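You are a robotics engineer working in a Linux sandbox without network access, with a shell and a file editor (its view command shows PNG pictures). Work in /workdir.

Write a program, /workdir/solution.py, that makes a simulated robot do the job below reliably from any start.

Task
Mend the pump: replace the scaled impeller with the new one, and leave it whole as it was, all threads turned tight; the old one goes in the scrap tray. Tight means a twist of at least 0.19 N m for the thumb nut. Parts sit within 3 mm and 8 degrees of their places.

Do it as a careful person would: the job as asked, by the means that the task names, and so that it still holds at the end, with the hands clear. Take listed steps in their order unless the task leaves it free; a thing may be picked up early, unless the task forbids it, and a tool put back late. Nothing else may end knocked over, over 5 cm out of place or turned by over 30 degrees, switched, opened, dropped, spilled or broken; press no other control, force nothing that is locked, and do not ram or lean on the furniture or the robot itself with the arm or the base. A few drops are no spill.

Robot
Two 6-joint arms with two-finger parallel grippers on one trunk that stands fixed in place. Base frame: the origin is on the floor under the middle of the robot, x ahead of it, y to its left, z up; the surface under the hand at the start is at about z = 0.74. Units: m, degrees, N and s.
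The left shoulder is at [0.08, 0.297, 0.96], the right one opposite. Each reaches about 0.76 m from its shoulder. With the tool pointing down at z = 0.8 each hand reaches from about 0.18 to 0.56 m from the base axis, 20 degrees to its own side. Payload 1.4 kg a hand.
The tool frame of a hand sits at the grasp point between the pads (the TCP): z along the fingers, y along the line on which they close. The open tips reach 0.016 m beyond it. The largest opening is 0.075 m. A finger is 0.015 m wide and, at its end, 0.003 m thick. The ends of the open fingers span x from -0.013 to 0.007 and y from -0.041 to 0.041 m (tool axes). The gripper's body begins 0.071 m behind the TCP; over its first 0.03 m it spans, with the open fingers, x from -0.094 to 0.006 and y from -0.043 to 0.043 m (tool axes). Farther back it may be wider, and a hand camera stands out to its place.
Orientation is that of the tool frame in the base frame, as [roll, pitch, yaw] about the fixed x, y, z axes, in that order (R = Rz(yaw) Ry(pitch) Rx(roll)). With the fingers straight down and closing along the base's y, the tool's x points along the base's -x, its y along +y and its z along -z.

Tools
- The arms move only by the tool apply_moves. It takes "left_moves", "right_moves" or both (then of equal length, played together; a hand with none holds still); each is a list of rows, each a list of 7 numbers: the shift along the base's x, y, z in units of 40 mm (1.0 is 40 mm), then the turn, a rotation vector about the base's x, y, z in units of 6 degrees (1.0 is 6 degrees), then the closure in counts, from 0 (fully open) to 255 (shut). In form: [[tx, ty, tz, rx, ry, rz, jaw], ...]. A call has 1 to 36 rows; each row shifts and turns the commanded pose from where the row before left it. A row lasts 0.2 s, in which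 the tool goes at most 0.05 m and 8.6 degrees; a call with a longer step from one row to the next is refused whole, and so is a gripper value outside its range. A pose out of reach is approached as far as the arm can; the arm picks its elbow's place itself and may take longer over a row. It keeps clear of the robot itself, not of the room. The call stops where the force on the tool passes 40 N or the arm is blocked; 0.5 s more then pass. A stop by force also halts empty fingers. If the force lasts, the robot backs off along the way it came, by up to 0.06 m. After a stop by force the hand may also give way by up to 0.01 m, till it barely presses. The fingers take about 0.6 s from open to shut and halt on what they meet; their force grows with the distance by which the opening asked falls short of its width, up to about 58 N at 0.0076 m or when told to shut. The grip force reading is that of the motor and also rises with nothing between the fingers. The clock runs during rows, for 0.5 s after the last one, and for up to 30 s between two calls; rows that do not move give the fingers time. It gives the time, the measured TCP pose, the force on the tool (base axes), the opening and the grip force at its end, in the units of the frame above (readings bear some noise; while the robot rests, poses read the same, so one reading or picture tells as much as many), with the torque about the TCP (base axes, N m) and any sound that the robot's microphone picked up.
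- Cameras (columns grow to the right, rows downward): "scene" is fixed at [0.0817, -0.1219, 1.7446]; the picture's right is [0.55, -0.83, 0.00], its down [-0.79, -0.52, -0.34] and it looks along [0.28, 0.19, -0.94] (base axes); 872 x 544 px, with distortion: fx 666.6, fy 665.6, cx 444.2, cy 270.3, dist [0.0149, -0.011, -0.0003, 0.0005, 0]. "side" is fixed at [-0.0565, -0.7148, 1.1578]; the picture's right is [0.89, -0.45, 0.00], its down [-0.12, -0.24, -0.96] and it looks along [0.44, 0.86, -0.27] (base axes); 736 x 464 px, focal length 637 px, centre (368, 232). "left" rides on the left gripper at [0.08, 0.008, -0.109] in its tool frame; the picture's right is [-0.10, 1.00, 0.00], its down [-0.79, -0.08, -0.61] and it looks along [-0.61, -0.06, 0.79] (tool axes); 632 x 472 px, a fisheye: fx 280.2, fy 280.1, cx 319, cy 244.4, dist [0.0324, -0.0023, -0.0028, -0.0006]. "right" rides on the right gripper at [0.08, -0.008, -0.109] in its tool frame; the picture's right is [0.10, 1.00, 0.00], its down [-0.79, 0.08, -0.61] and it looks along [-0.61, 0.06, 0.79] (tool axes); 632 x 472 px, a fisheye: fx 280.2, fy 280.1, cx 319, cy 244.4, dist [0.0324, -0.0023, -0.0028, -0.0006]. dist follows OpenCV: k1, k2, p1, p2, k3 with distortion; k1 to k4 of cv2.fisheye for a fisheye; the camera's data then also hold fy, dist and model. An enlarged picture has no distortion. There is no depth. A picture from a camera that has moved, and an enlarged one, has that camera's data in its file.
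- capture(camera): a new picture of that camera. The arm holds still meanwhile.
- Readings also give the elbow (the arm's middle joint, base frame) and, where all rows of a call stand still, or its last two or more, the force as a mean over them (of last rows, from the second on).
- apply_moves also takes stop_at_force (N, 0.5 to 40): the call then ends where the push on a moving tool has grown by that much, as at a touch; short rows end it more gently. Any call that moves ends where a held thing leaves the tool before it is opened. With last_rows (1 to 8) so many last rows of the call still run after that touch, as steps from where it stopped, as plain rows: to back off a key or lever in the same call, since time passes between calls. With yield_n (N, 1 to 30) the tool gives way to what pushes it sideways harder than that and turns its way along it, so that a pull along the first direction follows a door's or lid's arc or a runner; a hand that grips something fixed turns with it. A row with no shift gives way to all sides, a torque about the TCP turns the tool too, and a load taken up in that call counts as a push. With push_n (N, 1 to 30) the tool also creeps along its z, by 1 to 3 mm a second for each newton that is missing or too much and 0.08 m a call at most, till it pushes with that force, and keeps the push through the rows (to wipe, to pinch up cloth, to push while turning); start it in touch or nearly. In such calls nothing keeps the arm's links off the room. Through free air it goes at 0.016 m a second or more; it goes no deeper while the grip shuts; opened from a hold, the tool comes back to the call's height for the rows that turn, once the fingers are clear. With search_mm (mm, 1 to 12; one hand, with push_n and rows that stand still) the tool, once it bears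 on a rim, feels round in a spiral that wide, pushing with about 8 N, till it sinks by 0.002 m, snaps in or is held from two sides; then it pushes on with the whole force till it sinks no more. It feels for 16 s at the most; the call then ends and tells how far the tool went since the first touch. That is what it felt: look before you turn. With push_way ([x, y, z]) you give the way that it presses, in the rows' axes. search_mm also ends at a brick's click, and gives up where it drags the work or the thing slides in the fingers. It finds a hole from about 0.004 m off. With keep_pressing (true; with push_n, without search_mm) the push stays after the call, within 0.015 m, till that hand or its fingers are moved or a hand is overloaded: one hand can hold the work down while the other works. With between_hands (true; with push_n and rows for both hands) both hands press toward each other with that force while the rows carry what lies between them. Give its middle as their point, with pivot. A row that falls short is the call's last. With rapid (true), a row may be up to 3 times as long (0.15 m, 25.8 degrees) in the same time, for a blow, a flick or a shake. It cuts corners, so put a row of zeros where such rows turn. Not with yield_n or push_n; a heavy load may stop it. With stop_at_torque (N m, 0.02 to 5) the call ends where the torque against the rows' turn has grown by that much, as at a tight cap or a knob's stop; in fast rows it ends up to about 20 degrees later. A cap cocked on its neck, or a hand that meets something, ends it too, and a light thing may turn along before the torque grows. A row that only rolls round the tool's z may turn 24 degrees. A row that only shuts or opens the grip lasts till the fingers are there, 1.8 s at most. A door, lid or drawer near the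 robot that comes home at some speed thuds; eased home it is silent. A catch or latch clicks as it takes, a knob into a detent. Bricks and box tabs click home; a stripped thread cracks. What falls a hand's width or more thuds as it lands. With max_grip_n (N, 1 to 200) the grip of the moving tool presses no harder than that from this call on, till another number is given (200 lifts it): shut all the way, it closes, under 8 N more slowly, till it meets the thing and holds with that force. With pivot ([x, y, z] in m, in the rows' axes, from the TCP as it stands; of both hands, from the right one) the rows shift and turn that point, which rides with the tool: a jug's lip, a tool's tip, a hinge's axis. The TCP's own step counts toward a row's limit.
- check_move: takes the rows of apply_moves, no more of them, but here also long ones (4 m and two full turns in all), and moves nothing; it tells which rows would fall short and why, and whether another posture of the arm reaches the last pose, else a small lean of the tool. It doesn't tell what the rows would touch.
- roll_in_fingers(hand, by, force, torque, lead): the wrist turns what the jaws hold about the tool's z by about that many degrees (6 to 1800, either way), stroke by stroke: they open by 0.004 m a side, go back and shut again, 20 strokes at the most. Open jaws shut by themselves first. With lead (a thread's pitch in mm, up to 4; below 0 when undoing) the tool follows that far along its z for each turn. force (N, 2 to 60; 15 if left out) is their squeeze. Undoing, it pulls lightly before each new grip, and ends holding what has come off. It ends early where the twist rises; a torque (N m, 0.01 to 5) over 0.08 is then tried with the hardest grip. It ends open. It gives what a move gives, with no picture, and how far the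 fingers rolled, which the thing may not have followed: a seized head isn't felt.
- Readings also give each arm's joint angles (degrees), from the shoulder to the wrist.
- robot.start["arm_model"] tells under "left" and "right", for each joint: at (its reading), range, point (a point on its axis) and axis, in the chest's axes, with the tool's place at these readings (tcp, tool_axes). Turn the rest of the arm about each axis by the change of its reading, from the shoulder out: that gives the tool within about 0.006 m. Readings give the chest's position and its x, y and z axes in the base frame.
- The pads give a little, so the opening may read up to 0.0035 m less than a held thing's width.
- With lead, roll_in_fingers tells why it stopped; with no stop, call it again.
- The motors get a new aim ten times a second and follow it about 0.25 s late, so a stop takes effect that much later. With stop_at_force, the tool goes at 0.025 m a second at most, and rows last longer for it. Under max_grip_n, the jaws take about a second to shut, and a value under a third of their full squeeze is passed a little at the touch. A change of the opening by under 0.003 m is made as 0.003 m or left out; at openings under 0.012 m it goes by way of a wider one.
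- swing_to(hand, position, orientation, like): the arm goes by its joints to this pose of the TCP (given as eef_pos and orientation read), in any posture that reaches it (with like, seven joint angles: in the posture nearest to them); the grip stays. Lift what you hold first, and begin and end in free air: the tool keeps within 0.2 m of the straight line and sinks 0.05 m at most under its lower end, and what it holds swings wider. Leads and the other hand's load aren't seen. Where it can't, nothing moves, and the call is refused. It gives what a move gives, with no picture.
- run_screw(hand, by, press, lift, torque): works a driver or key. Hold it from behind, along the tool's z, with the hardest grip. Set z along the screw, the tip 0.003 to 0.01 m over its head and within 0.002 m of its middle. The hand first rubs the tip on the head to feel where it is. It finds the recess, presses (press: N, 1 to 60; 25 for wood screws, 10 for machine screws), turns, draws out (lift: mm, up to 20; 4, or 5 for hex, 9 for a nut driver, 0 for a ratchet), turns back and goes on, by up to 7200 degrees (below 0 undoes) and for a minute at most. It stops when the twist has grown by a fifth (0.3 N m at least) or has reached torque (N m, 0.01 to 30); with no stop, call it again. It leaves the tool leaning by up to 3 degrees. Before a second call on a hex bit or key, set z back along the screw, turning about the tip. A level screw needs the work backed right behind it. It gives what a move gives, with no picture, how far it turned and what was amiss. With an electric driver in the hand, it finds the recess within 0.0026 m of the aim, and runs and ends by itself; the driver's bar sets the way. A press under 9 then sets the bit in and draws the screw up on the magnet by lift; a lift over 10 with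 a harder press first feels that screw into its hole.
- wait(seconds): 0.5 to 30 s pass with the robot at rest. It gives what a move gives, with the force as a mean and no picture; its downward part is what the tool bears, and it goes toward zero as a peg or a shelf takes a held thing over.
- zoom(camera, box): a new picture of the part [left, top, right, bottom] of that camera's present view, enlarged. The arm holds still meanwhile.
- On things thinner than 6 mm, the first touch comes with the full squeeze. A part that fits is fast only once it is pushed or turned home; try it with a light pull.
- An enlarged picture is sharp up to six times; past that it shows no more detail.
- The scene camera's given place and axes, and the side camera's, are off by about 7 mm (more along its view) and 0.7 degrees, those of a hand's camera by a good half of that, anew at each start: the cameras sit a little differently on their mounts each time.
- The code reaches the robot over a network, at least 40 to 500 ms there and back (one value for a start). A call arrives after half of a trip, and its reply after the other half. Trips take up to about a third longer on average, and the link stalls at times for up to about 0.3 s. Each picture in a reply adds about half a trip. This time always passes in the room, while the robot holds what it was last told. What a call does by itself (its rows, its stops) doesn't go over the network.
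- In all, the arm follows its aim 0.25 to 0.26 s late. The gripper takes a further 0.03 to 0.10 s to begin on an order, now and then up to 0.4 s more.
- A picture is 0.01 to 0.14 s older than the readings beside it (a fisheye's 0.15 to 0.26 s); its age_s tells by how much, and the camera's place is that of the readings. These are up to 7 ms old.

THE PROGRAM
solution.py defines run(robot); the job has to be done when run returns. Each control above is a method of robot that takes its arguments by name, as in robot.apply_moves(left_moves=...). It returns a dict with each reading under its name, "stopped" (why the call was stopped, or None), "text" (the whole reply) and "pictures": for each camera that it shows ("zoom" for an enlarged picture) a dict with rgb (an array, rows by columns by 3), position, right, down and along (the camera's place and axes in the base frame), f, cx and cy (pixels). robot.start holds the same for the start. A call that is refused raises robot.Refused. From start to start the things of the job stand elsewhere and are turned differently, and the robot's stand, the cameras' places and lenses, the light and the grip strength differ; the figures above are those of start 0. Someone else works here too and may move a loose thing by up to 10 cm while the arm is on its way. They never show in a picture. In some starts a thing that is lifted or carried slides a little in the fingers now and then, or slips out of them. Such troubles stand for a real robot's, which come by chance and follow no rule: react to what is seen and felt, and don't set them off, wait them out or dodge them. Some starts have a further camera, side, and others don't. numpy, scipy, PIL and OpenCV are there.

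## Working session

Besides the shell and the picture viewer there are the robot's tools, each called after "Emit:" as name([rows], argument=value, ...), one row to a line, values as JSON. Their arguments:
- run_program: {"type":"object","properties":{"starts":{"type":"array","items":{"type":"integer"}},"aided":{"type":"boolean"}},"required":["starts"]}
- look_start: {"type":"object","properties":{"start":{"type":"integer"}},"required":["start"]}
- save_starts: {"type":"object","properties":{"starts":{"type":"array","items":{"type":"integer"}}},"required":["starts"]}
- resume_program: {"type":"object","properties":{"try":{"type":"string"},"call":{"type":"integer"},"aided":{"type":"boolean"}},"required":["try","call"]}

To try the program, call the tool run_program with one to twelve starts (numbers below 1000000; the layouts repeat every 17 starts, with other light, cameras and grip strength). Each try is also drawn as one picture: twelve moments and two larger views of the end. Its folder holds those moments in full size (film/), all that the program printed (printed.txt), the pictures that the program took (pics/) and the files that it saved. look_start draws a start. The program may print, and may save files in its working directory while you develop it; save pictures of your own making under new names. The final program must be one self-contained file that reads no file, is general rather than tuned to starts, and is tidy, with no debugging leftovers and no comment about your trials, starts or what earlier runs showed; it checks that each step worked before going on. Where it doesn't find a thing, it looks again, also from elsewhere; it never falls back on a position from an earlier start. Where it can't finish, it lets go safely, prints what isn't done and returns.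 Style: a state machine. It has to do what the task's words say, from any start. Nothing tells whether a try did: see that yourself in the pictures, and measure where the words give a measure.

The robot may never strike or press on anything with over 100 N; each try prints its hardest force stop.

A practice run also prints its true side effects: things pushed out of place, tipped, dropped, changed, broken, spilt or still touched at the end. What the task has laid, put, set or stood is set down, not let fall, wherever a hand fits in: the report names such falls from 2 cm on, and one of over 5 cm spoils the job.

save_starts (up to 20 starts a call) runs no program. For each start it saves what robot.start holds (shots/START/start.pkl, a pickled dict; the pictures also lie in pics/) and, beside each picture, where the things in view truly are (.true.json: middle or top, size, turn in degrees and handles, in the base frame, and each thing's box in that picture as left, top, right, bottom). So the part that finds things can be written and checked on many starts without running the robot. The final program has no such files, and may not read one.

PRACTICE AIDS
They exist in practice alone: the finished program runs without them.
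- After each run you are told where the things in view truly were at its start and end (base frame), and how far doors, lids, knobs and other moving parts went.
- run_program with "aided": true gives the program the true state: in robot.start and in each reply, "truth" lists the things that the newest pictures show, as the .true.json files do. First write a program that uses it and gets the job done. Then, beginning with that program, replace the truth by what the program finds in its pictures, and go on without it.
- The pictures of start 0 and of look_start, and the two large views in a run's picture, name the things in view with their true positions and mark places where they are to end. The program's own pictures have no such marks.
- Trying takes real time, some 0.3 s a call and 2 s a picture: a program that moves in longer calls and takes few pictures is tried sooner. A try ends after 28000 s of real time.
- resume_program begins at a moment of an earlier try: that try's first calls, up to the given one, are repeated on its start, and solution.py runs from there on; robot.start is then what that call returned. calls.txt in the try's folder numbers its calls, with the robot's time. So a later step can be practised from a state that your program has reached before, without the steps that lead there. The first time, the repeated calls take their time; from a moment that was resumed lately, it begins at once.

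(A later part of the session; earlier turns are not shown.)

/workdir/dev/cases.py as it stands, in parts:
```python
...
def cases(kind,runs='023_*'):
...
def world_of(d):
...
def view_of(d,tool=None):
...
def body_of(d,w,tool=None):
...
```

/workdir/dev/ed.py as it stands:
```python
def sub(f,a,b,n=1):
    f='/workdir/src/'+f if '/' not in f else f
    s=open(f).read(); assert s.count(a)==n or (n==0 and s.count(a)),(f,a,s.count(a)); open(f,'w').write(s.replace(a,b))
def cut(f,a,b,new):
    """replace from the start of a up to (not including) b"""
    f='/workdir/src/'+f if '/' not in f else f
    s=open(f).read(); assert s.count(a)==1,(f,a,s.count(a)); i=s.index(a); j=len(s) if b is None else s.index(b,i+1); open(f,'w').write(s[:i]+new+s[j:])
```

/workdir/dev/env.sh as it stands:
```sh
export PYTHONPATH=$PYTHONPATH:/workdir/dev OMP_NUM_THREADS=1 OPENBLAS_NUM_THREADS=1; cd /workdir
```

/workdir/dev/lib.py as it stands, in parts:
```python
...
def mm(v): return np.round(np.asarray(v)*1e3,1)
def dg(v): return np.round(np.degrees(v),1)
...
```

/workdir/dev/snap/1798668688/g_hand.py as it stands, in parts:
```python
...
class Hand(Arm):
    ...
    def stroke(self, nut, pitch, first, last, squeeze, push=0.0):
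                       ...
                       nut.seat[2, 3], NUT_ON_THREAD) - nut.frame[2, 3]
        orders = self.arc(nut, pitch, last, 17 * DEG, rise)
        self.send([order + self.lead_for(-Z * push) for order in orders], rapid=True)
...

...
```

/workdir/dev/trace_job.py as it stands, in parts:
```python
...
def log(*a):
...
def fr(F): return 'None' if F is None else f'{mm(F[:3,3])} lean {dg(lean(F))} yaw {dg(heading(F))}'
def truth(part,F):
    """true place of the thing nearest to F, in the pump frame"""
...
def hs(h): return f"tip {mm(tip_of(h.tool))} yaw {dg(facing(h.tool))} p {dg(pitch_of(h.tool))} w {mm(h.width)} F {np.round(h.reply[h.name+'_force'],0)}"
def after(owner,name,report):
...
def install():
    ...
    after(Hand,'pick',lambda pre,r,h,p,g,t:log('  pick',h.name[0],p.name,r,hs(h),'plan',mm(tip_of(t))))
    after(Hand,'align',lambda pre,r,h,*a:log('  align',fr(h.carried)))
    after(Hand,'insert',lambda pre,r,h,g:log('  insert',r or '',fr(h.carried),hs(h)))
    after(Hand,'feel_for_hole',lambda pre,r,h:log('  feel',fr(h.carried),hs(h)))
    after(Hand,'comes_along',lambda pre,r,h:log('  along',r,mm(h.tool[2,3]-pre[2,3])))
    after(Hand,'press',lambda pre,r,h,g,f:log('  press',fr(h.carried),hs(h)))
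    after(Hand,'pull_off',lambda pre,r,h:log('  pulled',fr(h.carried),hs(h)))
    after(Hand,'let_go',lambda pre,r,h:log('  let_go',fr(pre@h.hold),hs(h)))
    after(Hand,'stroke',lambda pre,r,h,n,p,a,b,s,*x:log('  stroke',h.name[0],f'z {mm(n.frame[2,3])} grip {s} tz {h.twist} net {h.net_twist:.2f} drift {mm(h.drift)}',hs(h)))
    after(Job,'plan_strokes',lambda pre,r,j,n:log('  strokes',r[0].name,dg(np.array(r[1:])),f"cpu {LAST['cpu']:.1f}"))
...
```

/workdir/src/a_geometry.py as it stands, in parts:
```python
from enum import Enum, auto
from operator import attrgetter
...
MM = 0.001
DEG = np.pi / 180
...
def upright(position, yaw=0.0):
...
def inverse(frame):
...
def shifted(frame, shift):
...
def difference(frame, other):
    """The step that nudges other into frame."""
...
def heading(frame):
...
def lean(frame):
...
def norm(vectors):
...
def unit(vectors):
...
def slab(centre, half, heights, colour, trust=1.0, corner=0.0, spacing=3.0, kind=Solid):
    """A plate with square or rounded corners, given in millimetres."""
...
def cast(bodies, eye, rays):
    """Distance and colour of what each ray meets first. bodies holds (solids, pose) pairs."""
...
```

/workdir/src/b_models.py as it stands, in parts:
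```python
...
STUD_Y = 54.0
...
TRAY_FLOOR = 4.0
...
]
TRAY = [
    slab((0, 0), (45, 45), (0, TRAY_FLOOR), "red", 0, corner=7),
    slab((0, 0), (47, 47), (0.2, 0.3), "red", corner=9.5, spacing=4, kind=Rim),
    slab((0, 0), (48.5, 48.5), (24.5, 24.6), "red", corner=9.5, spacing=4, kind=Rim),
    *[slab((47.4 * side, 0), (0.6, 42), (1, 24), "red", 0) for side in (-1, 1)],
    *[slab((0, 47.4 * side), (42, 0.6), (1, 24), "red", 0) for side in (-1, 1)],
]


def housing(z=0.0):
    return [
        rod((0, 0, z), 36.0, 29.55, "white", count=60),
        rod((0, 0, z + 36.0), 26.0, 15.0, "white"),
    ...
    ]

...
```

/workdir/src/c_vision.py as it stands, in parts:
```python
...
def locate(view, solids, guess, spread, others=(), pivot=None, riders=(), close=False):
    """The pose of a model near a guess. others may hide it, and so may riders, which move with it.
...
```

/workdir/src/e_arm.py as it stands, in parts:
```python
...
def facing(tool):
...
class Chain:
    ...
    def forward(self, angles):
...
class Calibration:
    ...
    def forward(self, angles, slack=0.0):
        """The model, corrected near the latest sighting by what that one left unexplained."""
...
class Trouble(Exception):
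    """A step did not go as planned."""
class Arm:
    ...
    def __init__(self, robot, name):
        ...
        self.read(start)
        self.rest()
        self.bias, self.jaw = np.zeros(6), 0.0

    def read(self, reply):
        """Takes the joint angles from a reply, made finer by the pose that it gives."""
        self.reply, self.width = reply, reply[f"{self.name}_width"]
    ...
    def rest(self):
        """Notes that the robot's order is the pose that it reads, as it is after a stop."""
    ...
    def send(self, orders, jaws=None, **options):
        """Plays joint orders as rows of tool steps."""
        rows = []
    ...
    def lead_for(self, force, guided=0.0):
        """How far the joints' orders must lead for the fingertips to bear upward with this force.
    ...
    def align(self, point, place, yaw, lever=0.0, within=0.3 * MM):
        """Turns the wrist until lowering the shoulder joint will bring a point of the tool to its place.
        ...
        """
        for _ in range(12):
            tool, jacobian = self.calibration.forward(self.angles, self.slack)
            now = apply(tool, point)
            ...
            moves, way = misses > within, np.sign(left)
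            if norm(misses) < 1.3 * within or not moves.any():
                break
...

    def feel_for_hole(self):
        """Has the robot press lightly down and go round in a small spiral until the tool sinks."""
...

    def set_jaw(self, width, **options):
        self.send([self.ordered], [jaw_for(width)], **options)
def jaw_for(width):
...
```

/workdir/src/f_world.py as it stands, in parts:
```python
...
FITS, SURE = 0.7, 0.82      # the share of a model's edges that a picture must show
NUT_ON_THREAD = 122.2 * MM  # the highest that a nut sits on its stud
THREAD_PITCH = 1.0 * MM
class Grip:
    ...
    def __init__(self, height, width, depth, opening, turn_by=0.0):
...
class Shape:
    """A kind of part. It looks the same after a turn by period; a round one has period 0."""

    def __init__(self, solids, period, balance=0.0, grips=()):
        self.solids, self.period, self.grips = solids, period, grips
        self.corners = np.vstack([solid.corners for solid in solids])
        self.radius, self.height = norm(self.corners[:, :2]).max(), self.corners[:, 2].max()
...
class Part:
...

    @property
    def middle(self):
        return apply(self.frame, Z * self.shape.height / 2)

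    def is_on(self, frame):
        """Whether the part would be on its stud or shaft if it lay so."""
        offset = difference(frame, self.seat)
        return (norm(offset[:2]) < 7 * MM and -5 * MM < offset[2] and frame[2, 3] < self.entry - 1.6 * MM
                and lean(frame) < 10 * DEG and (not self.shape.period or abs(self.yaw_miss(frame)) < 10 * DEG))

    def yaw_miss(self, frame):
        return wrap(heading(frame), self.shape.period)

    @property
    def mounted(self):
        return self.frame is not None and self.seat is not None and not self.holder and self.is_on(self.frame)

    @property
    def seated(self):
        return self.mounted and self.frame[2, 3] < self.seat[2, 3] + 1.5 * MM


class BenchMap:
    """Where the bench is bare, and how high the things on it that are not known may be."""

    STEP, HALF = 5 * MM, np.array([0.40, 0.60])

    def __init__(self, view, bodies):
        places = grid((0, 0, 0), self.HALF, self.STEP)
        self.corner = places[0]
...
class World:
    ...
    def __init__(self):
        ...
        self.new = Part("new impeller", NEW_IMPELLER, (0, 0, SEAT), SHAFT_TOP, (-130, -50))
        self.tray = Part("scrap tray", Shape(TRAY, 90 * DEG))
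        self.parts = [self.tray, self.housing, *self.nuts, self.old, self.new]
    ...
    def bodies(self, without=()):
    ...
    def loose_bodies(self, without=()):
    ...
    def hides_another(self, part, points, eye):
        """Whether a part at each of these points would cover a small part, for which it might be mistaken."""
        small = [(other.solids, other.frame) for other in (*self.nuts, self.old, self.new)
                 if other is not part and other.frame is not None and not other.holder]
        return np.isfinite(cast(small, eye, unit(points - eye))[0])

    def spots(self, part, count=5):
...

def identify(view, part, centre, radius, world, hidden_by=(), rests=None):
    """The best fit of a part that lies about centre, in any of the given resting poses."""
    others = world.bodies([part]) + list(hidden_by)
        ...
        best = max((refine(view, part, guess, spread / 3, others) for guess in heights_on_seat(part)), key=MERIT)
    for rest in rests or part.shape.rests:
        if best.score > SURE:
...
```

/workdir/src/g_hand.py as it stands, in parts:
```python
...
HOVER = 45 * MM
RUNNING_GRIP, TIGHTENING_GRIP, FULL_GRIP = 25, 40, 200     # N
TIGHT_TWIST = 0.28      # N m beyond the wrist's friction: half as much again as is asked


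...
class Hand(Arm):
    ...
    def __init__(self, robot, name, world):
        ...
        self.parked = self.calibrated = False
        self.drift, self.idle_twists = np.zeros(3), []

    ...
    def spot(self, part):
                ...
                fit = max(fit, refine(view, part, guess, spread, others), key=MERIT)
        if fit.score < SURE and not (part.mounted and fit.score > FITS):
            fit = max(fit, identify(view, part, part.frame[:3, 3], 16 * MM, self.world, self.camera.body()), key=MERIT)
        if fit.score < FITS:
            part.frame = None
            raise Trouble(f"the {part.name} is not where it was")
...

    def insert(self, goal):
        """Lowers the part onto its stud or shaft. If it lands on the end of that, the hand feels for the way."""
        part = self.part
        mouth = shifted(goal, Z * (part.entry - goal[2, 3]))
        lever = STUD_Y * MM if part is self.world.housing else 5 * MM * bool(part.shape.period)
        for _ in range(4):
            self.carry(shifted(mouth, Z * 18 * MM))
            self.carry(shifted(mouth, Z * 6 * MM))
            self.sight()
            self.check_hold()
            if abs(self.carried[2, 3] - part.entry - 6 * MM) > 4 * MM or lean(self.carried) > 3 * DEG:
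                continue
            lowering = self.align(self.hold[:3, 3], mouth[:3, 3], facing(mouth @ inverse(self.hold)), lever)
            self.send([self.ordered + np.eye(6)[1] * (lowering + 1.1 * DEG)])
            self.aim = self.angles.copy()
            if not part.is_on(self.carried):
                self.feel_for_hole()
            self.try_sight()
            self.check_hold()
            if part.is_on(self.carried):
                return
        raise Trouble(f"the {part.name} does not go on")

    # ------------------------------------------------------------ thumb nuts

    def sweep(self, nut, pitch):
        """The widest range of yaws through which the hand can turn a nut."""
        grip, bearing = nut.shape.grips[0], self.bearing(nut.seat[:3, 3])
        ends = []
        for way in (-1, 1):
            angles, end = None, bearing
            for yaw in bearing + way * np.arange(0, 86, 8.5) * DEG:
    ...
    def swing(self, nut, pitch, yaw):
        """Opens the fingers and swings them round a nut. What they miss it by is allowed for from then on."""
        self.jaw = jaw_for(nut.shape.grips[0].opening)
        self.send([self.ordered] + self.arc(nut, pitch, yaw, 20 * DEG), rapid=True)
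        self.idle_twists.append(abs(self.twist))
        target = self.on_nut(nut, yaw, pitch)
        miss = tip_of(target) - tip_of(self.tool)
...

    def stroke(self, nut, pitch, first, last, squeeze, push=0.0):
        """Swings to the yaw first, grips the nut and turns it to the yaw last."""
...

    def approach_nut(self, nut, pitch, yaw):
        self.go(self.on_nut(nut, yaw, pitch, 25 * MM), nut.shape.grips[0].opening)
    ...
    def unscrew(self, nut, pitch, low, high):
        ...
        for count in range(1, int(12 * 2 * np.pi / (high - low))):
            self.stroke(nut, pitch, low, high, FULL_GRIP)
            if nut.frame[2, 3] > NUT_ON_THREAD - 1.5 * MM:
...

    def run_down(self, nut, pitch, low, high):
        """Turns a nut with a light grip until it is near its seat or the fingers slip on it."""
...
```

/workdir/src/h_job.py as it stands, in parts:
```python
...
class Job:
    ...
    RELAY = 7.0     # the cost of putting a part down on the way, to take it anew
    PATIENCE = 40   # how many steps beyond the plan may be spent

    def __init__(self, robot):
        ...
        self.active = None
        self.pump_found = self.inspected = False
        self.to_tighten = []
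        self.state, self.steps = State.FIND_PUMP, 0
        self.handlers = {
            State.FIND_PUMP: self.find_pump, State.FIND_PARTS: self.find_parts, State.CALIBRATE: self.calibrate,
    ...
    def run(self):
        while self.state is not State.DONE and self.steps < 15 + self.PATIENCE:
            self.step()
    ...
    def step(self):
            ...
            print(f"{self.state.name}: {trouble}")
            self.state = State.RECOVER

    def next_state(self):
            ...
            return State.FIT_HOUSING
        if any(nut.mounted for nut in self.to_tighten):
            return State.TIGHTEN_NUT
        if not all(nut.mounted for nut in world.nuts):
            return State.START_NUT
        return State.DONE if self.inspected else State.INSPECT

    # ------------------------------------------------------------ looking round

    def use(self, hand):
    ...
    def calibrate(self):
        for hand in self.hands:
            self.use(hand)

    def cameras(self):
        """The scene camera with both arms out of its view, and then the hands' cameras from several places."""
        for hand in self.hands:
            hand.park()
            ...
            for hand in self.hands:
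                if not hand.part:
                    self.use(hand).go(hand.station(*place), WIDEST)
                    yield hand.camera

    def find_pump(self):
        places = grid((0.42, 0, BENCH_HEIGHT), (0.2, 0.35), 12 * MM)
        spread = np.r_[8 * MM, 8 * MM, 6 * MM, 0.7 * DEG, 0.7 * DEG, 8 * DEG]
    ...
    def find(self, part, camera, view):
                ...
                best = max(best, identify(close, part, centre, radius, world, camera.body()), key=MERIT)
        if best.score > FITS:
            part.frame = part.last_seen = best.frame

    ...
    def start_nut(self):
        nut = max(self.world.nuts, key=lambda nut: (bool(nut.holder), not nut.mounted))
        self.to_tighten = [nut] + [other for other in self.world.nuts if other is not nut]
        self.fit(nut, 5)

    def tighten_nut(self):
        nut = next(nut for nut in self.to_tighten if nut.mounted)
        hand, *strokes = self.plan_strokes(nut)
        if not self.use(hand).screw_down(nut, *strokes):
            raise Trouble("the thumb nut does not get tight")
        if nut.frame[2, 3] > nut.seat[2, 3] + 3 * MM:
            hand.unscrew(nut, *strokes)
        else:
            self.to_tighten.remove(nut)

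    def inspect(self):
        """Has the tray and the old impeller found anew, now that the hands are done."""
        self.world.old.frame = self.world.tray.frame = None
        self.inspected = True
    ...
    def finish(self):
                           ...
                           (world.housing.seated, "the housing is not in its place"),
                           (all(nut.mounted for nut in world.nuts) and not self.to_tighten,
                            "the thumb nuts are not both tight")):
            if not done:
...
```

View /tmp/s.png

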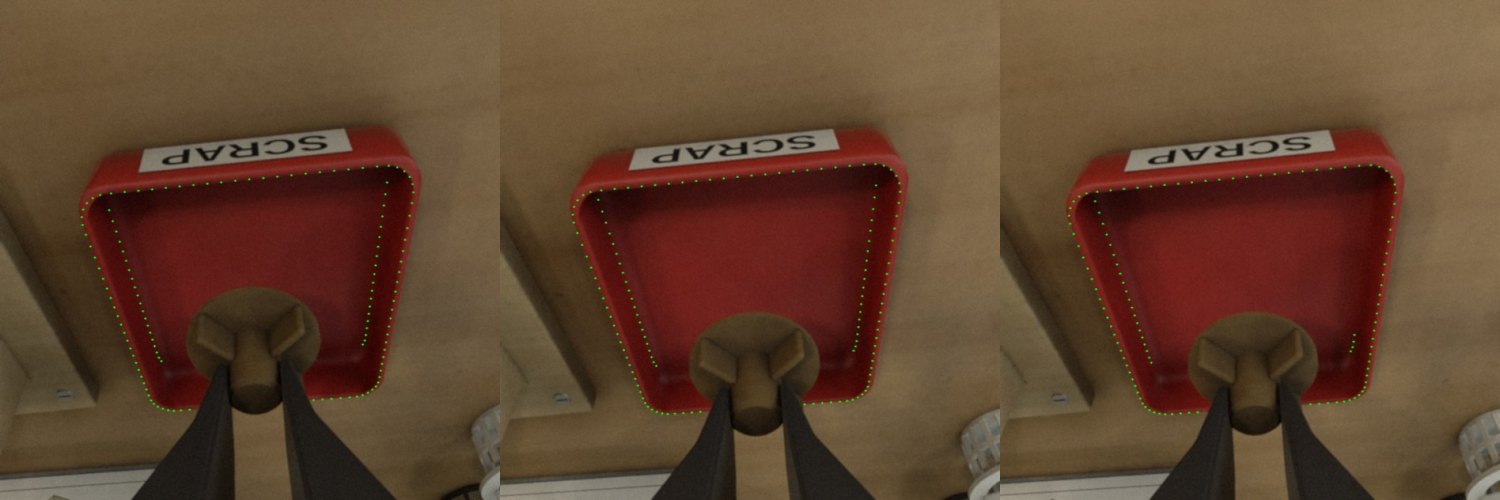

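```bash
cd /workdir; . dev/env.sh; python - <<'E'
from ed import *
cut('b_models.py','TRAY = [','\n\ndef housing','''TRAY = [
    slab((0, 0), (46.6, 46.6), (0, TRAY_FLOOR), "red", 0, corner=9.5),
    slab((0, 0), (47, 47), (0.2, 0.3), "red", corner=9.5, spacing=4, kind=Rim),
    slab((0, 0), (48.5, 48.5), (24.5, 24.6), "red", corner=9.5, spacing=4, kind=Rim),
    *[slab((46.2 * side, 0), (0.6, 41), (0, 24), "red", 0) for side in (-1, 1)],
    *[slab((0, 46.2 * side), (41, 0.6), (0, 24), "red", 0) for side in (-1, 1)],
]
''')
sub('f_world.py','''        small = [(other.solids, other.frame) for other in (*self.nuts, self.old, self.new)
                 if other is not part and other.frame is not None and not other.holder]
        return np.isfinite(cast(small, eye, unit(points - eye))[0])
''','''        small = [*self.nuts, self.old, self.new]
        others = self.loose_bodies([part, self.tray, self.housing] if part in small else self.parts)
        return np.isfinite(cast(others, eye, unit(points - eye))[0])
''')
sub('g_hand.py','''identify(view, part, part.frame[:3, 3], 16 * MM, self.world, self.camera.body()), key=MERIT)''',
 '''identify(view, part, part.frame[:3, 3], 16 * MM, self.world, self.camera.body(), 3), key=MERIT)''')
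sub('f_world.py','''hidden_by=(), rests=None):
    """The best fit of a part that lies about centre, in any of the given resting poses."""''','''hidden_by=(), rests=None):
    """The best fit of a part that lies about centre, in any of its first so many resting poses."""''')
sub('f_world.py','for rest in rests or part.shape.rests:','for rest in part.shape.rests[:rests]:')
cut('e_arm.py','    def feel_for_hole','    def set_jaw','')
sub('/workdir/dev/trace_job.py',"    after(Hand,'feel_for_hole',lambda pre,r,h:log('  feel',fr(h.carried),hs(h)))\n","")
E
sed -n 1,40p dev/replay.py; python dev/replay.py 024_start0 $(ls -d dev/snap/* | tail -1) 2>&1 | tail -3
```

```text
"""replay.py run snap : replays a run with the logged replies; dumps each sight/spot/check_hold case to runs/X/cases/"""
import sys,os; sys.path.insert(0,'/workdir/dev'); run=sys.argv[1]; os.environ['SRC']='/workdir/dev/snap/'+sys.argv[2]
import trace_job; from trace_job import *
run=sys.argv[1]; D=f'/workdir/runs/{run}'; os.makedirs(D+'/cases',exist_ok=True)
L=loadp(D+'/calls.pkl'); pics=[p for p in sorted(glob.glob(D+'/pics/*.png'),key=lambda p:int(os.path.basename(p).split('_')[0])) if not os.path.basename(p).startswith('000')]
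class End(Exception): pass
class Fake:
    k=0; p=0; start=restore(glob.glob(D+'/ck/00_*')[0]).robot.start
    class Refused(Exception): pass
    def __getattr__(s,name):
        def call(**kw):
            if s.k>=len(L): raise End
            c,n,k0,r=L[s.k]; s.k+=1; assert n==name,(c,n,name); r=dict(r)
            if n in('zoom','capture'): r['pictures']={'zoom' if n=='zoom' else kw['camera']:load(pics[s.p])}; s.last=pics[s.p]; s.p+=1
            if r.get('truth'): LAST['truth']=r['truth']
            return r
        return call
F=Fake(); job=Job(F)
def hook(name):
    f=getattr(Hand,name)
    def g(h,*a):
        w=h.world; part=a[0] if a else h.part
        d=dict(kind=name,call=F.k+1,hand=h.name,tool=h.tool,mount=h.camera.mount,bench=h.camera.bench,width=h.width,angles=h.angles,slack=h.slack,doubt=h.calibration.doubt(h.angles)[0],jac=h.calibration.forward(h.angles)[1],
               frames=[(p.frame,bool(p.holder)) for p in w.parts],part=None if part is None else w.parts.index(part),hold=h.hold,held=None if h.part is None else w.parts.index(h.part),read=read_pose(h.reply,h.name),ordered=h.ordered,motors=h.motors)
        try: return f(h,*a)
        finally:
            d.update(pic=F.last,truth=LAST.get('truth'),after=h.tool,result=None if part is None else (h.carried if part.holder else part.frame))
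            pickle.dump(d,open(f"{D}/cases/{d['call']:04d}_{name.replace('try_','')}.pkl",'wb'))
    setattr(Hand,name,g)
for n in('try_sight','spot','check_hold'): hook(n)
lib.print=lambda *a:None
try: job.run()
except End: pass
print(run,F.k,len(L))
    np.set_printoptions(precision=2,suppress=True,linewidth=200,legacy='1.25')
    ^^
NameError: name 'np' is not defined
```

```bash
cd /workdir; . dev/env.sh; S=$(ls dev/snap | tail -1); (time python dev/replay.py 024_start0 $S) 2>&1 | tail -5; cat > /tmp/t.py <<'E'
from cases import *
for runs in('023_*','024_*'):
  for d in cases('spot',runs):
    if d['part']!=0: continue
    w=world_of(d); v=view_of(d); part=w.tray; others=w.bodies([part])+body_of(d,w)
    g=upright(part.frame[:3,3]*(1,1,0),heading(part.frame))
    f=refine(v,part,g,np.r_[4*MM,4*MM,2*MM,.7*DEG,.7*DEG,5*DEG],others)
    print(d['id'],f'{f.score:.2f} {f.points:.0f} {mm(f.frame[:3,3])} {dg(lean(f.frame))}')
E
python /tmp/t.py
```

```text
024_start0 470 470

real	1m32.811s
user	1m31.484s
sys	0m1.423s
start1:405 0.66 90 [ 30.2 147.7   0.4] 0.7
start3:253 0.81 73 [ -3.6 171.8   2.5] 0.4
start7:156 0.93 88 [ 26.9 146.6   2.8] 0.8
start7:162 0.94 88 [ 26.6 147.3   2.6] 0.9
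start0:150 0.84 73 [ -1.2 169.5   5. ] 0.1
start0:156 0.90 74 [ -1.9 169.    4.8] 0.3
start0:162 0.89 74 [ -1.9 168.6   4.7] 0.3
start0:168 0.91 74 [ -1.8 168.6   4.7] 0.2
start0:174 0.86 74 [ -1.9 169.1   4.7] 0.2
start0:180 0.87 74 [ -1.9 168.8   4.8] 0.3
start0:186 0.88 74 [ -2.1 167.4   5. ] 0.3
```

```bash
cd /workdir; . dev/env.sh; cat > /tmp/t.py <<'E'
from cases import *
C=[]
for runs in('023_*','024_*'):
  for d in cases('spot',runs):
    if d['part']!=0 or d['id'] in('start0:156','start0:168','start0:174','start0:180'): continue
    w=world_of(d); C.append((view_of(d),upright(w.tray.frame[:3,3]*(1,1,0),heading(w.tray.frame)),w.bodies([w.tray])+body_of(d,w)))
def tray(fh,fz,oh,oz,c):
    return [slab((0,0),(fh-.4,fh-.4),(fz-.2,4),"red",0,corner=c),
      slab((0,0),(fh,fh),(fz,fz+.1),"red",corner=c,spacing=4,kind=Rim),
      slab((0,0),(oh,oh),(oz,oz+.1),"red",corner=c,spacing=4,kind=Rim),
      *[slab(((fh-.8)*s,0),(.6,41),(fz,oz-.5),"red",0) for s in(-1,1)],*[slab((0,(fh-.8)*s),(41,.6),(fz,oz-.5),"red",0) for s in(-1,1)]]
for p in [(47.5,.2,50,24,9.5),(48.5,.5,50,24,9.5),(47.5,.2,49.5,24.5,9.5),(48.5,1,50,23,10),(49.2,1.4,50,24.7,10),(47.5,.2,50,25,9),(48.5,.5,50,25.5,9)]:
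    s=tray(*p); F=[locate(v,s,g,np.r_[4*MM,4*MM,2*MM,.7*DEG,.7*DEG,5*DEG],o) for v,g,o in C]
    print(p,np.array([f.score for f in F]),np.array([f.frame[2,3]*1e3 for f in F]).round(1),round(np.mean([f.merit for f in F]),2))
E
python /tmp/t.py
```

```text
(47.5, 0.2, 50, 24, 9.5) [0.69 0.66 0.76 0.73 0.59 0.75 0.6 ] [ 1.4 -0.1  0.9  0.7  1.5  0.9  1. ] 0.93
(48.5, 0.5, 50, 24, 9.5) [0.77 0.89 0.69 0.69 0.72 0.72 0.73] [ 0.5 -0.2 -0.  -0.3  1.5  1.   1.4] 1.03
(47.5, 0.2, 49.5, 24.5, 9.5) [0.78 0.89 0.71 0.72 0.67 0.66 0.69] [1.4 0.5 0.8 0.6 2.3 1.9 2.3] 1.01
(48.5, 1, 50, 23, 10) [0.66 0.74 0.75 0.74 0.66 0.61 0.66] [1.9 1.  1.3 1.1 2.5 2.  2.3] 0.95
(49.2, 1.4, 50, 24.7, 10) [0.67 0.75 0.93 0.95 0.84 0.9  0.9 ] [-0.8 -1.1 -1.3 -1.6  0.7  0.4  0.7] 1.16
(47.5, 0.2, 50, 25, 9) [0.7  0.64 0.69 0.72 0.65 0.7  0.57] [-0.2 -1.2 -0.3 -0.6  0.5 -0.1  0.4] 0.92
(48.5, 0.5, 50, 25.5, 9) [0.82 0.75 0.84 0.86 0.85 0.9  0.88] [-2.4 -1.9 -1.7 -2.  -0.  -0.5 -0.2] 1.15
```

```bash
cd /workdir; . dev/env.sh; python - <<'E'
from ed import *
cut('b_models.py','TRAY = [','\n\ndef housing','''TRAY = [
    slab((0, 0), (48.4, 48.4), (0.7, TRAY_FLOOR), "red", 0, corner=9.5),
    slab((0, 0), (48.8, 48.8), (0.9, 1.0), "red", corner=9.5, spacing=4, kind=Rim),
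    slab((0, 0), (50, 50), (25.1, 25.2), "red", corner=9.5, spacing=4, kind=Rim),
    *[slab((48 * side, 0), (0.6, 41), (0.9, 24.6), "red", 0) for side in (-1, 1)],
    *[slab((0, 48 * side), (41, 0.6), (0.9, 24.6), "red", 0) for side in (-1, 1)],
]
''')
sub('f_world.py','''    def __init__(self, solids, period, balance=0.0, grips=()):
        self.solids, self.period, self.grips = solids, period, grips
''','''    def __init__(self, solids, period, balance=0.0, grips=(), fits=FITS):
        self.solids, self.period, self.grips, self.fits = solids, period, grips, fits
''')
sub('f_world.py','Shape(TRAY, 90 * DEG))','Shape(TRAY, 90 * DEG, fits=0.55))')
sub('g_hand.py','''        if fit.score < FITS:
            part.frame = None''','''        if fit.score < part.shape.fits:
            part.frame = None''')
sub('g_hand.py','not (part.mounted and fit.score > FITS):','not (part.mounted and fit.score > FITS) and part.shape.grips:')
sub('h_job.py','if best.score > FITS:\n            part.frame','if best.score > shape.fits:\n            part.frame')
# insertion
cut('g_hand.py','    def insert(self','    # ------------------------------------------------------------ thumb nuts','''    def insert(self, goal):
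        """Brings the part onto its stud or shaft."""
        part = self.part
        mouth = shifted(goal, Z * (part.entry - goal[2, 3]))
        for _ in range(4):
            self.carry(shifted(mouth, Z * 18 * MM))
            self.carry(shifted(mouth, Z * 8 * MM))
            self.sight()
            self.check_hold()
            miss = difference(self.carried, mouth)
            if norm(miss[:2]) < 6 * MM and miss[2] < 16 * MM and lean(self.carried) < 3 * DEG and self.steer_down(mouth):
                return
        raise Trouble(f"the {part.name} does not go on")

    def steer_down(self, mouth):
        """Lowers the part by sight. If it lands on the end of the stud or shaft, it is slid on to the hole."""
        part = self.part
        lever = STUD_Y * MM if part is self.world.housing else 5 * MM * bool(part.shape.period)
        leads = iter((0.8, 0.4, 0.4))
        for _ in range(9):
            lowering = self.align(self.hold[:3, 3], mouth[:3, 3], facing(mouth @ inverse(self.hold)), lever)
            height = self.carried[2, 3] - part.entry
            step = lowering * (1 - 2 * MM / height) if height > 4 * MM else max(lowering, 0) + next(leads, 0) * DEG
            self.send([self.ordered + np.eye(6)[1] * step])
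            self.aim = self.angles.copy()
            self.sight()
            if part.is_on(self.carried):
                return True
        return False

''')
sub('e_arm.py','''        for _ in range(12):
            tool, jacobian = self.calibration.forward(self.angles, self.slack)''','''        for _ in range(7):
            tool, jacobian = self.calibration.forward(self.angles, self.slack)''')
sub('e_arm.py','''            if norm(misses) < 1.3 * within or not moves.any():''','''            if norm(misses) < 1.3 * within or not moves.any() or now[2] < place[2] - 2 * MM:''')
sub('e_arm.py','''        """Plays joint orders as rows of tool steps."""''','''        """Plays joint orders as rows of tool steps. Only a stop that was asked for is no trouble."""''')
sub('e_arm.py','''                self.rest()
                raise Trouble(self.reply["stopped"])
''','''                self.rest()
                if "stop_at_torque" in options:
                    return
                raise Trouble(self.reply["stopped"])
''')
# nuts
sub('g_hand.py','''RUNNING_GRIP, TIGHTENING_GRIP, FULL_GRIP = 25, 40, 200     # N
TIGHT_TWIST = 0.28      # N m beyond the wrist's friction: half as much again as is asked
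''','''RUNNING_GRIP, FULL_GRIP = 40, 200                       # N
SNUG, TIGHT, WELL_TIGHT = 0.1, 0.22, 0.29               # N m beyond the wrist's friction
''')
cut('g_hand.py','    def stroke(self','    def approach_nut','''    def grip_nut(self, nut, orders, **options):
        """Shuts the fingers on a nut and turns it along the orders."""
        self.jaw, start = jaw_for(0), facing(self.tool)
        self.send([self.ordered] + orders, **options)
        if not self.holds(nut.shape.grips[0]):
            nut.frame = None
            raise Trouble("the fingers did not keep hold of the thumb nut")
        height = nut.frame[2, 3] + (facing(self.tool) - start) / (2 * np.pi) * THREAD_PITCH
        nut.frame = shifted(nut.frame, Z * (np.clip(height, nut.seat[2, 3], NUT_ON_THREAD) - nut.frame[2, 3]))

    def stroke(self, nut, pitch, first, last, push=0.0, **options):
        """Swings to the yaw first, grips the nut and turns it to the yaw last."""
        self.swing(nut, pitch, first)
        start = self.ordered
        orders = self.arc(nut, pitch, last, 17 * DEG, (last - first) / (2 * np.pi) * THREAD_PITCH)
        self.grip_nut(nut, [order + self.lead_for(-push) for order in orders], rapid=True, **options)

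''')
sub('g_hand.py','''        start = self.ordered
        orders = self.arc''','''        orders = self.arc''')
sub('g_hand.py','self.stroke(nut, pitch, low, high, FULL_GRIP)','self.stroke(nut, pitch, low, high, max_grip_n=FULL_GRIP)')
cut('g_hand.py','    def run_down(self',None,'''    @property
    def net_twist(self):
        return self.twist - np.median(self.idle_twists)

    def wring(self, nut, pitch, yaw):
        """Turns a nut on in small steps for as long as it resists. Tells whether it has got tight."""
        self.swing(nut, pitch, yaw + 20 * DEG)
        for count in range(1, 11):
            self.grip_nut(nut, self.arc(nut, pitch, yaw + (20 - 5 * count) * DEG, 8 * DEG), max_grip_n=FULL_GRIP)
            if self.net_twist > WELL_TIGHT or (count >= 3 and self.net_twist < SNUG / 2):
                break
        return self.net_twist > TIGHT

    def screw_down(self, nut, pitch, low, high):
        """Turns a nut down its thread until it is tight."""
        middle = (low + high) / 2
        self.approach_nut(nut, pitch, middle)
        resists = nut.seated
        for count in range(1, int(12 * 2 * np.pi / (high - low))):
            if resists and self.wring(nut, pitch, middle):
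                self.swing(nut, pitch, facing(self.tool))
                return self.look_back(nut)
            push = 3 * (nut.frame[2, 3] > NUT_ON_THREAD - 1.2 * MM)
            self.stroke(nut, pitch, high, low, push, max_grip_n=RUNNING_GRIP, stop_at_torque=SNUG)
            resists = self.reply["stopped"] or self.net_twist > SNUG
            if count % 5 == 0:
                self.spot(nut)
        raise Trouble("the thumb nut does not get tight")
''')
sub('g_hand.py','''        self.idle_twists.append(abs(self.twist))
''','''        if abs(yaw - start) > 15 * DEG:
            self.idle_twists.append(abs(self.twist))
''')
sub('g_hand.py','''        self.jaw = jaw_for(nut.shape.grips[0].opening)
''','''        self.jaw, start = jaw_for(nut.shape.grips[0].opening), facing(self.tool)
''')
sub('g_hand.py','self.drift, self.idle_twists = np.zeros(3), []','self.drift, self.idle_twists = np.zeros(3), [0.1]')
# job
sub('h_job.py','''    PATIENCE = 40   # how many steps beyond the plan may be spent
''','''    PATIENCE = 70   # how many steps may be spent in all
    TRIES = {State.FIND_PUMP: 3, State.FIND_PARTS: 3}   # how often a state may fail, if not ten times
''')
sub('h_job.py','''        self.pump_found = self.inspected = False
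        self.to_tighten = []
        self.state, self.steps = State.FIND_PUMP, 0
''','''        self.pump_found = self.retried = self.inspected = False
        self.tight = []
        self.state, self.steps, self.failures = State.FIND_PUMP, 0, Counter()
''')
sub('h_job.py','self.steps < 15 + self.PATIENCE:','self.steps < self.PATIENCE:')
sub('h_job.py','''            self.state = State.RECOVER
''','''            self.failures[self.state] += 1
            self.state = State.RECOVER if self.failures[self.state] < self.TRIES.get(self.state, 10) else State.DONE
''')
sub('h_job.py','''        if any(nut.mounted for nut in self.to_tighten):
            return State.TIGHTEN_NUT
        if not all(nut.mounted for nut in world.nuts):
            return State.START_NUT
''','''        if self.loose_nuts() and not any(nut.holder for nut in world.nuts):
            return State.TIGHTEN_NUT
        if not all(nut.mounted for nut in world.nuts):
            return State.START_NUT
''')
sub('h_job.py','''    # ------------------------------------------------------------ looking round
''','''    def loose_nuts(self):
        return [nut for nut in self.world.nuts if nut.mounted and nut not in self.tight]

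    # ------------------------------------------------------------ looking round
''')
sub('h_job.py','''        self.to_tighten = [nut] + [other for other in self.world.nuts if other is not nut]
''','''        self.tight = [other for other in self.tight if other is not nut]
''')
cut('h_job.py','    def tighten_nut','    def inspect','''    def tighten_nut(self):
        """A nut that is tight short of its seat comes off again. The first nut is tried anew after the second."""
        nut = self.loose_nuts()[0]
        hand, *strokes = self.plan_strokes(nut)
        self.use(hand).screw_down(nut, *strokes)
        if nut.frame[2, 3] > nut.seat[2, 3] + 3 * MM:
            hand.unscrew(nut, *strokes)
            return
        self.tight.append(nut)
        if len(self.tight) == 2 and not self.retried:
            self.tight, self.retried = [nut], True

''')
sub('h_job.py','''(all(nut.mounted for nut in world.nuts) and not self.to_tighten,
                            "the thumb nuts are not both tight")):''','''(len(self.tight) == 2, "the thumb nuts are not both tight")):''')
sub('h_job.py','''        for hand in self.hands:
            for _ in range(3):
                try:
                    if hand.part:''','''        for hand in self.hands:
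            for _ in range(4):
                try:
                    self.active = hand
                    self.recover()
                    if hand.part:''')
sub('h_job.py','''                    if not hand.part:
                        hand.park()
                except (Trouble, self.robot.Refused):
                    self.active = hand
                    self.recover()
''','''                    if not hand.part:
                        hand.park()
                        break
                except (Trouble, self.robot.Refused) as trouble:
                    print(f"Clearing up: {trouble}")
''')
sub('a_geometry.py','from enum import','from collections import Counter\nfrom enum import')
T='/workdir/dev/trace_job.py'
sub(T,"after(Hand,'stroke',lambda pre,r,h,n,p,a,b,s,*x:log('  stroke',h.name[0],f'z {mm(n.frame[2,3])} grip {s} tz","after(Hand,'grip_nut',lambda pre,r,h,n,o,**k:log('  stroke' if k.get('rapid') else '  wring',h.name[0],f'z {mm(n.frame[2,3])} tz")
sub(T,"    after(Hand,'press',","    after(Hand,'steer_down',lambda pre,r,h,m:log('  steered',r,fr(h.carried),truth(h.part,h.carried)))\n    after(Hand,'press',")
sub(T,"log('  align',fr(h.carried))","log('  align',fr(h.carried),truth(h.part,h.carried))")
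E
grep -n "def recover" -A16 src/h_job.py; ls runs/024_start0/ck runs/024_start7/ck | tr '\n' ' '
```

```text
308:    def recover(self):
309-        """Sorts out what the hand has after a trouble."""
310-        hand = self.active
311-        if hand is None:
312-            return
313-        part = hand.part
314-        if part and not hand.holds(hand.grip):
315-            part.last_seen, part.frame = hand.carried, None
316-            hand.part = part.holder = None
317-        if not hand.part:
318-            hand.set_jaw(max(hand.width + 12 * MM, 35 * MM), max_grip_n=FULL_GRIP)
319-        elif part.is_on(hand.carried):
320-            hand.look_back(hand.let_go())
321-
322-    def finish(self):
323-        """Puts down what is still held, takes the hands away and tells what is not done."""
324-        for hand in self.hands:
runs/024_start0/ck: 00_c0.pkl 01_c4.pkl 02_c7.pkl 03_c30.pkl 04_c73.pkl 05_c116.pkl 06_c133.pkl 07_c150.pkl 08_c150.pkl 09_c153.pkl 10_c156.pkl 11_c156.pkl 12_c159.pkl 13_c162.pkl 14_c162.pkl 15_c165.pkl 16_c168.pkl 17_c168.pkl 18_c171.pkl 19_c174.pkl 20_c174.pkl 21_c177.pkl 22_c180.pkl 23_c180.pkl 24_c183.pkl 25_c192.pkl 26_c222.pkl 27_c253.pkl 28_c278.pkl 29_c325.pkl 30_c331.pkl 31_c332.pkl 32_c335.pkl 33_c342.pkl 34_c343.pkl 35_c350.pkl 36_c351.pkl 37_c358.pkl 38_c359.pkl 39_c365.pkl 40_c366.pkl 41_c376.pkl 42_c408.pkl 43_c456.pkl 44_c466.pkl 45_c466.pkl  runs/024_start7/ck: 00_c0.pkl 01_c4.pkl 02_c7.pkl 03_c30.pkl 04_c72.pkl 05_c114.pkl 06_c129.pkl 07_c148.pkl 08_c181.pkl 09_c211.pkl 10_c266.pkl 11_c266.pkl 12_c285.pkl 13_c285.pkl 14_c304.pkl 15_c304.pkl 16_c323.pkl 17_c323.pkl 18_c349.pkl 19_c349.pkl 20_c380.pkl 21_c380.pkl 22_c411.pkl 23_c411.pkl 24_c470.pkl 25_c470.pkl 26_c492.pkl 27_c538.pkl 28_c564.pkl 29_c564.pkl 30_c575.pkl 31_c577.pkl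 32_c578.pkl 33_c581.pkl 34_c593.pkl 35_c595.pkl 36_c596.pkl 37_c607.pkl 38_c607.pkl 39_c608.pkl 40_c615.pkl 41_c616.pkl 42_c619.pkl 43_c626.pkl 44_c627.pkl 45_c642.pkl 46_c642.pkl 47_c643.pkl 48_c655.pkl 49_c655.pkl 50_c656.pkl 51_c663.pkl 52_c664.pkl 53_c669.pkl 54_c676.pkl 
```

```bash
cd /workdir; . dev/env.sh; python - <<'E'
from ed import *
sub('h_job.py','''        if hand is None:
            return
        part = hand.part
        if part and not''','''        if hand is None or hand.parked:
            return
        part = hand.part
        if part and not''')
E
python dev/build.py dev; python -c "import trace_job; trace_job.install(); print('ok')"
```

```text
ok
```

Emit:
run_program(starts=[3,7], aided=true)

```text
start 3: the program ran to its end; ended at 753 s after 370 calls; force stops 0; side effects: pump nut1 is still touched; picture: runs/025_start3/film.png
truly, at the start (base frame, m): new impeller middle [0.36, -0.129, 0.752], turned -86.0 degrees; pump housing middle [0.446, -0.055, 0.851], turned -90.0 degrees; thumb nut middle [0.46, -0.001, 0.864], turned -90.0 degrees; thumb nut middle [0.46, -0.109, 0.864], turned -90.0 degrees; scaled impeller middle [0.46, -0.055, 0.839], turned -90.0 degrees; pump scrap top [0.46, 0.113, 0.744], turned -92.0 degrees; scrap tray middle [0.46, 0.113, 0.752], turned -92.0 degrees; red plug middle [0.239, -0.374, 0.748], turned 0.0 degrees; blue plug middle [0.327, -0.384, 0.748], turned 0.0 degrees; green plug middle [0.371, -0.399, 0.748], turned 0.0 degrees; white plug middle [0.283, -0.419, 0.748], turned 0.0 degrees; yellow plug middle [0.195, -0.404, 0.748], turned 0.0 degrees; bearing ring middle [0.495, 0.25, 0.746], turned 90.0 degrees; strainer basket middle [0.575, 0.242, 0.767],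 turned -65.0 degrees
truly, at the end (base frame, m): new impeller middle [0.46, -0.055, 0.839], turned -91.0 degrees; pump housing middle [0.447, -0.055, 0.851], turned -90.0 degrees; thumb nut middle [0.46, -0.001, 0.864], turned -98.0 degrees; thumb nut middle [0.475, -0.29, 0.753], turned -59.0 degrees; scaled impeller middle [0.462, 0.112, 0.756], turned -77.0 degrees; pump scrap top [0.46, 0.113, 0.744], turned -92.0 degrees; green plug middle [0.371, -0.399, 0.748], turned 0.0 degrees; blue plug middle [0.327, -0.384, 0.748], turned 0.0 degrees; white plug middle [0.283, -0.419, 0.748], turned 0.0 degrees; red plug middle [0.239, -0.374, 0.748], turned 0.0 degrees; yellow plug middle [0.195, -0.404, 0.748], turned 0.0 degrees; leaflet middle [0.722, -0.083, 0.873], turned -96.0 degrees; scrap tray middle [0.46, 0.113, 0.752], turned -92.0 degrees; wiring chart middle [0.744, -0.6, 0.873], turned -90.0 degrees; bearing ring middle [0.495, 0.25, 0.746], turned 90.0 degrees; short spray arm middle [0.56, 0.327, 0.753], turned -1.0 degrees

start 7: the program ran to its end; ended at 973 s after 401 calls; force stops 0; side effects: none; picture: runs/025_start7/film.png
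truly, at the start (base frame, m): new impeller middle [0.396, -0.261, 0.752], turned -33.0 degrees; pump housing middle [0.446, -0.055, 0.851], turned -90.0 degrees; thumb nut middle [0.46, -0.001, 0.864], turned -90.0 degrees; thumb nut middle [0.46, -0.109, 0.864], turned -90.0 degrees; scaled impeller middle [0.46, -0.055, 0.839], turned -90.0 degrees; pump scrap top [0.491, 0.087, 0.744], turned 98.0 degrees; scrap tray middle [0.491, 0.087, 0.752], turned 98.0 degrees; red plug middle [0.239, -0.374, 0.748], turned 0.0 degrees; blue plug middle [0.327, -0.384, 0.748], turned 0.0 degrees; green plug middle [0.371, -0.399, 0.748], turned 0.0 degrees; white plug middle [0.283, -0.419, 0.748], turned 0.0 degrees; yellow plug middle [0.195, -0.404, 0.748], turned 0.0 degrees; bearing ring middle [0.495, 0.25, 0.746], turned 90.0 degrees; strainer basket middle [0.575, 0.242, 0.767], turned -65.0 degrees; leaflet middle [0.698, -0.112, 0.873], turned -100.0 degrees
truly, at the end (base frame, m):
```

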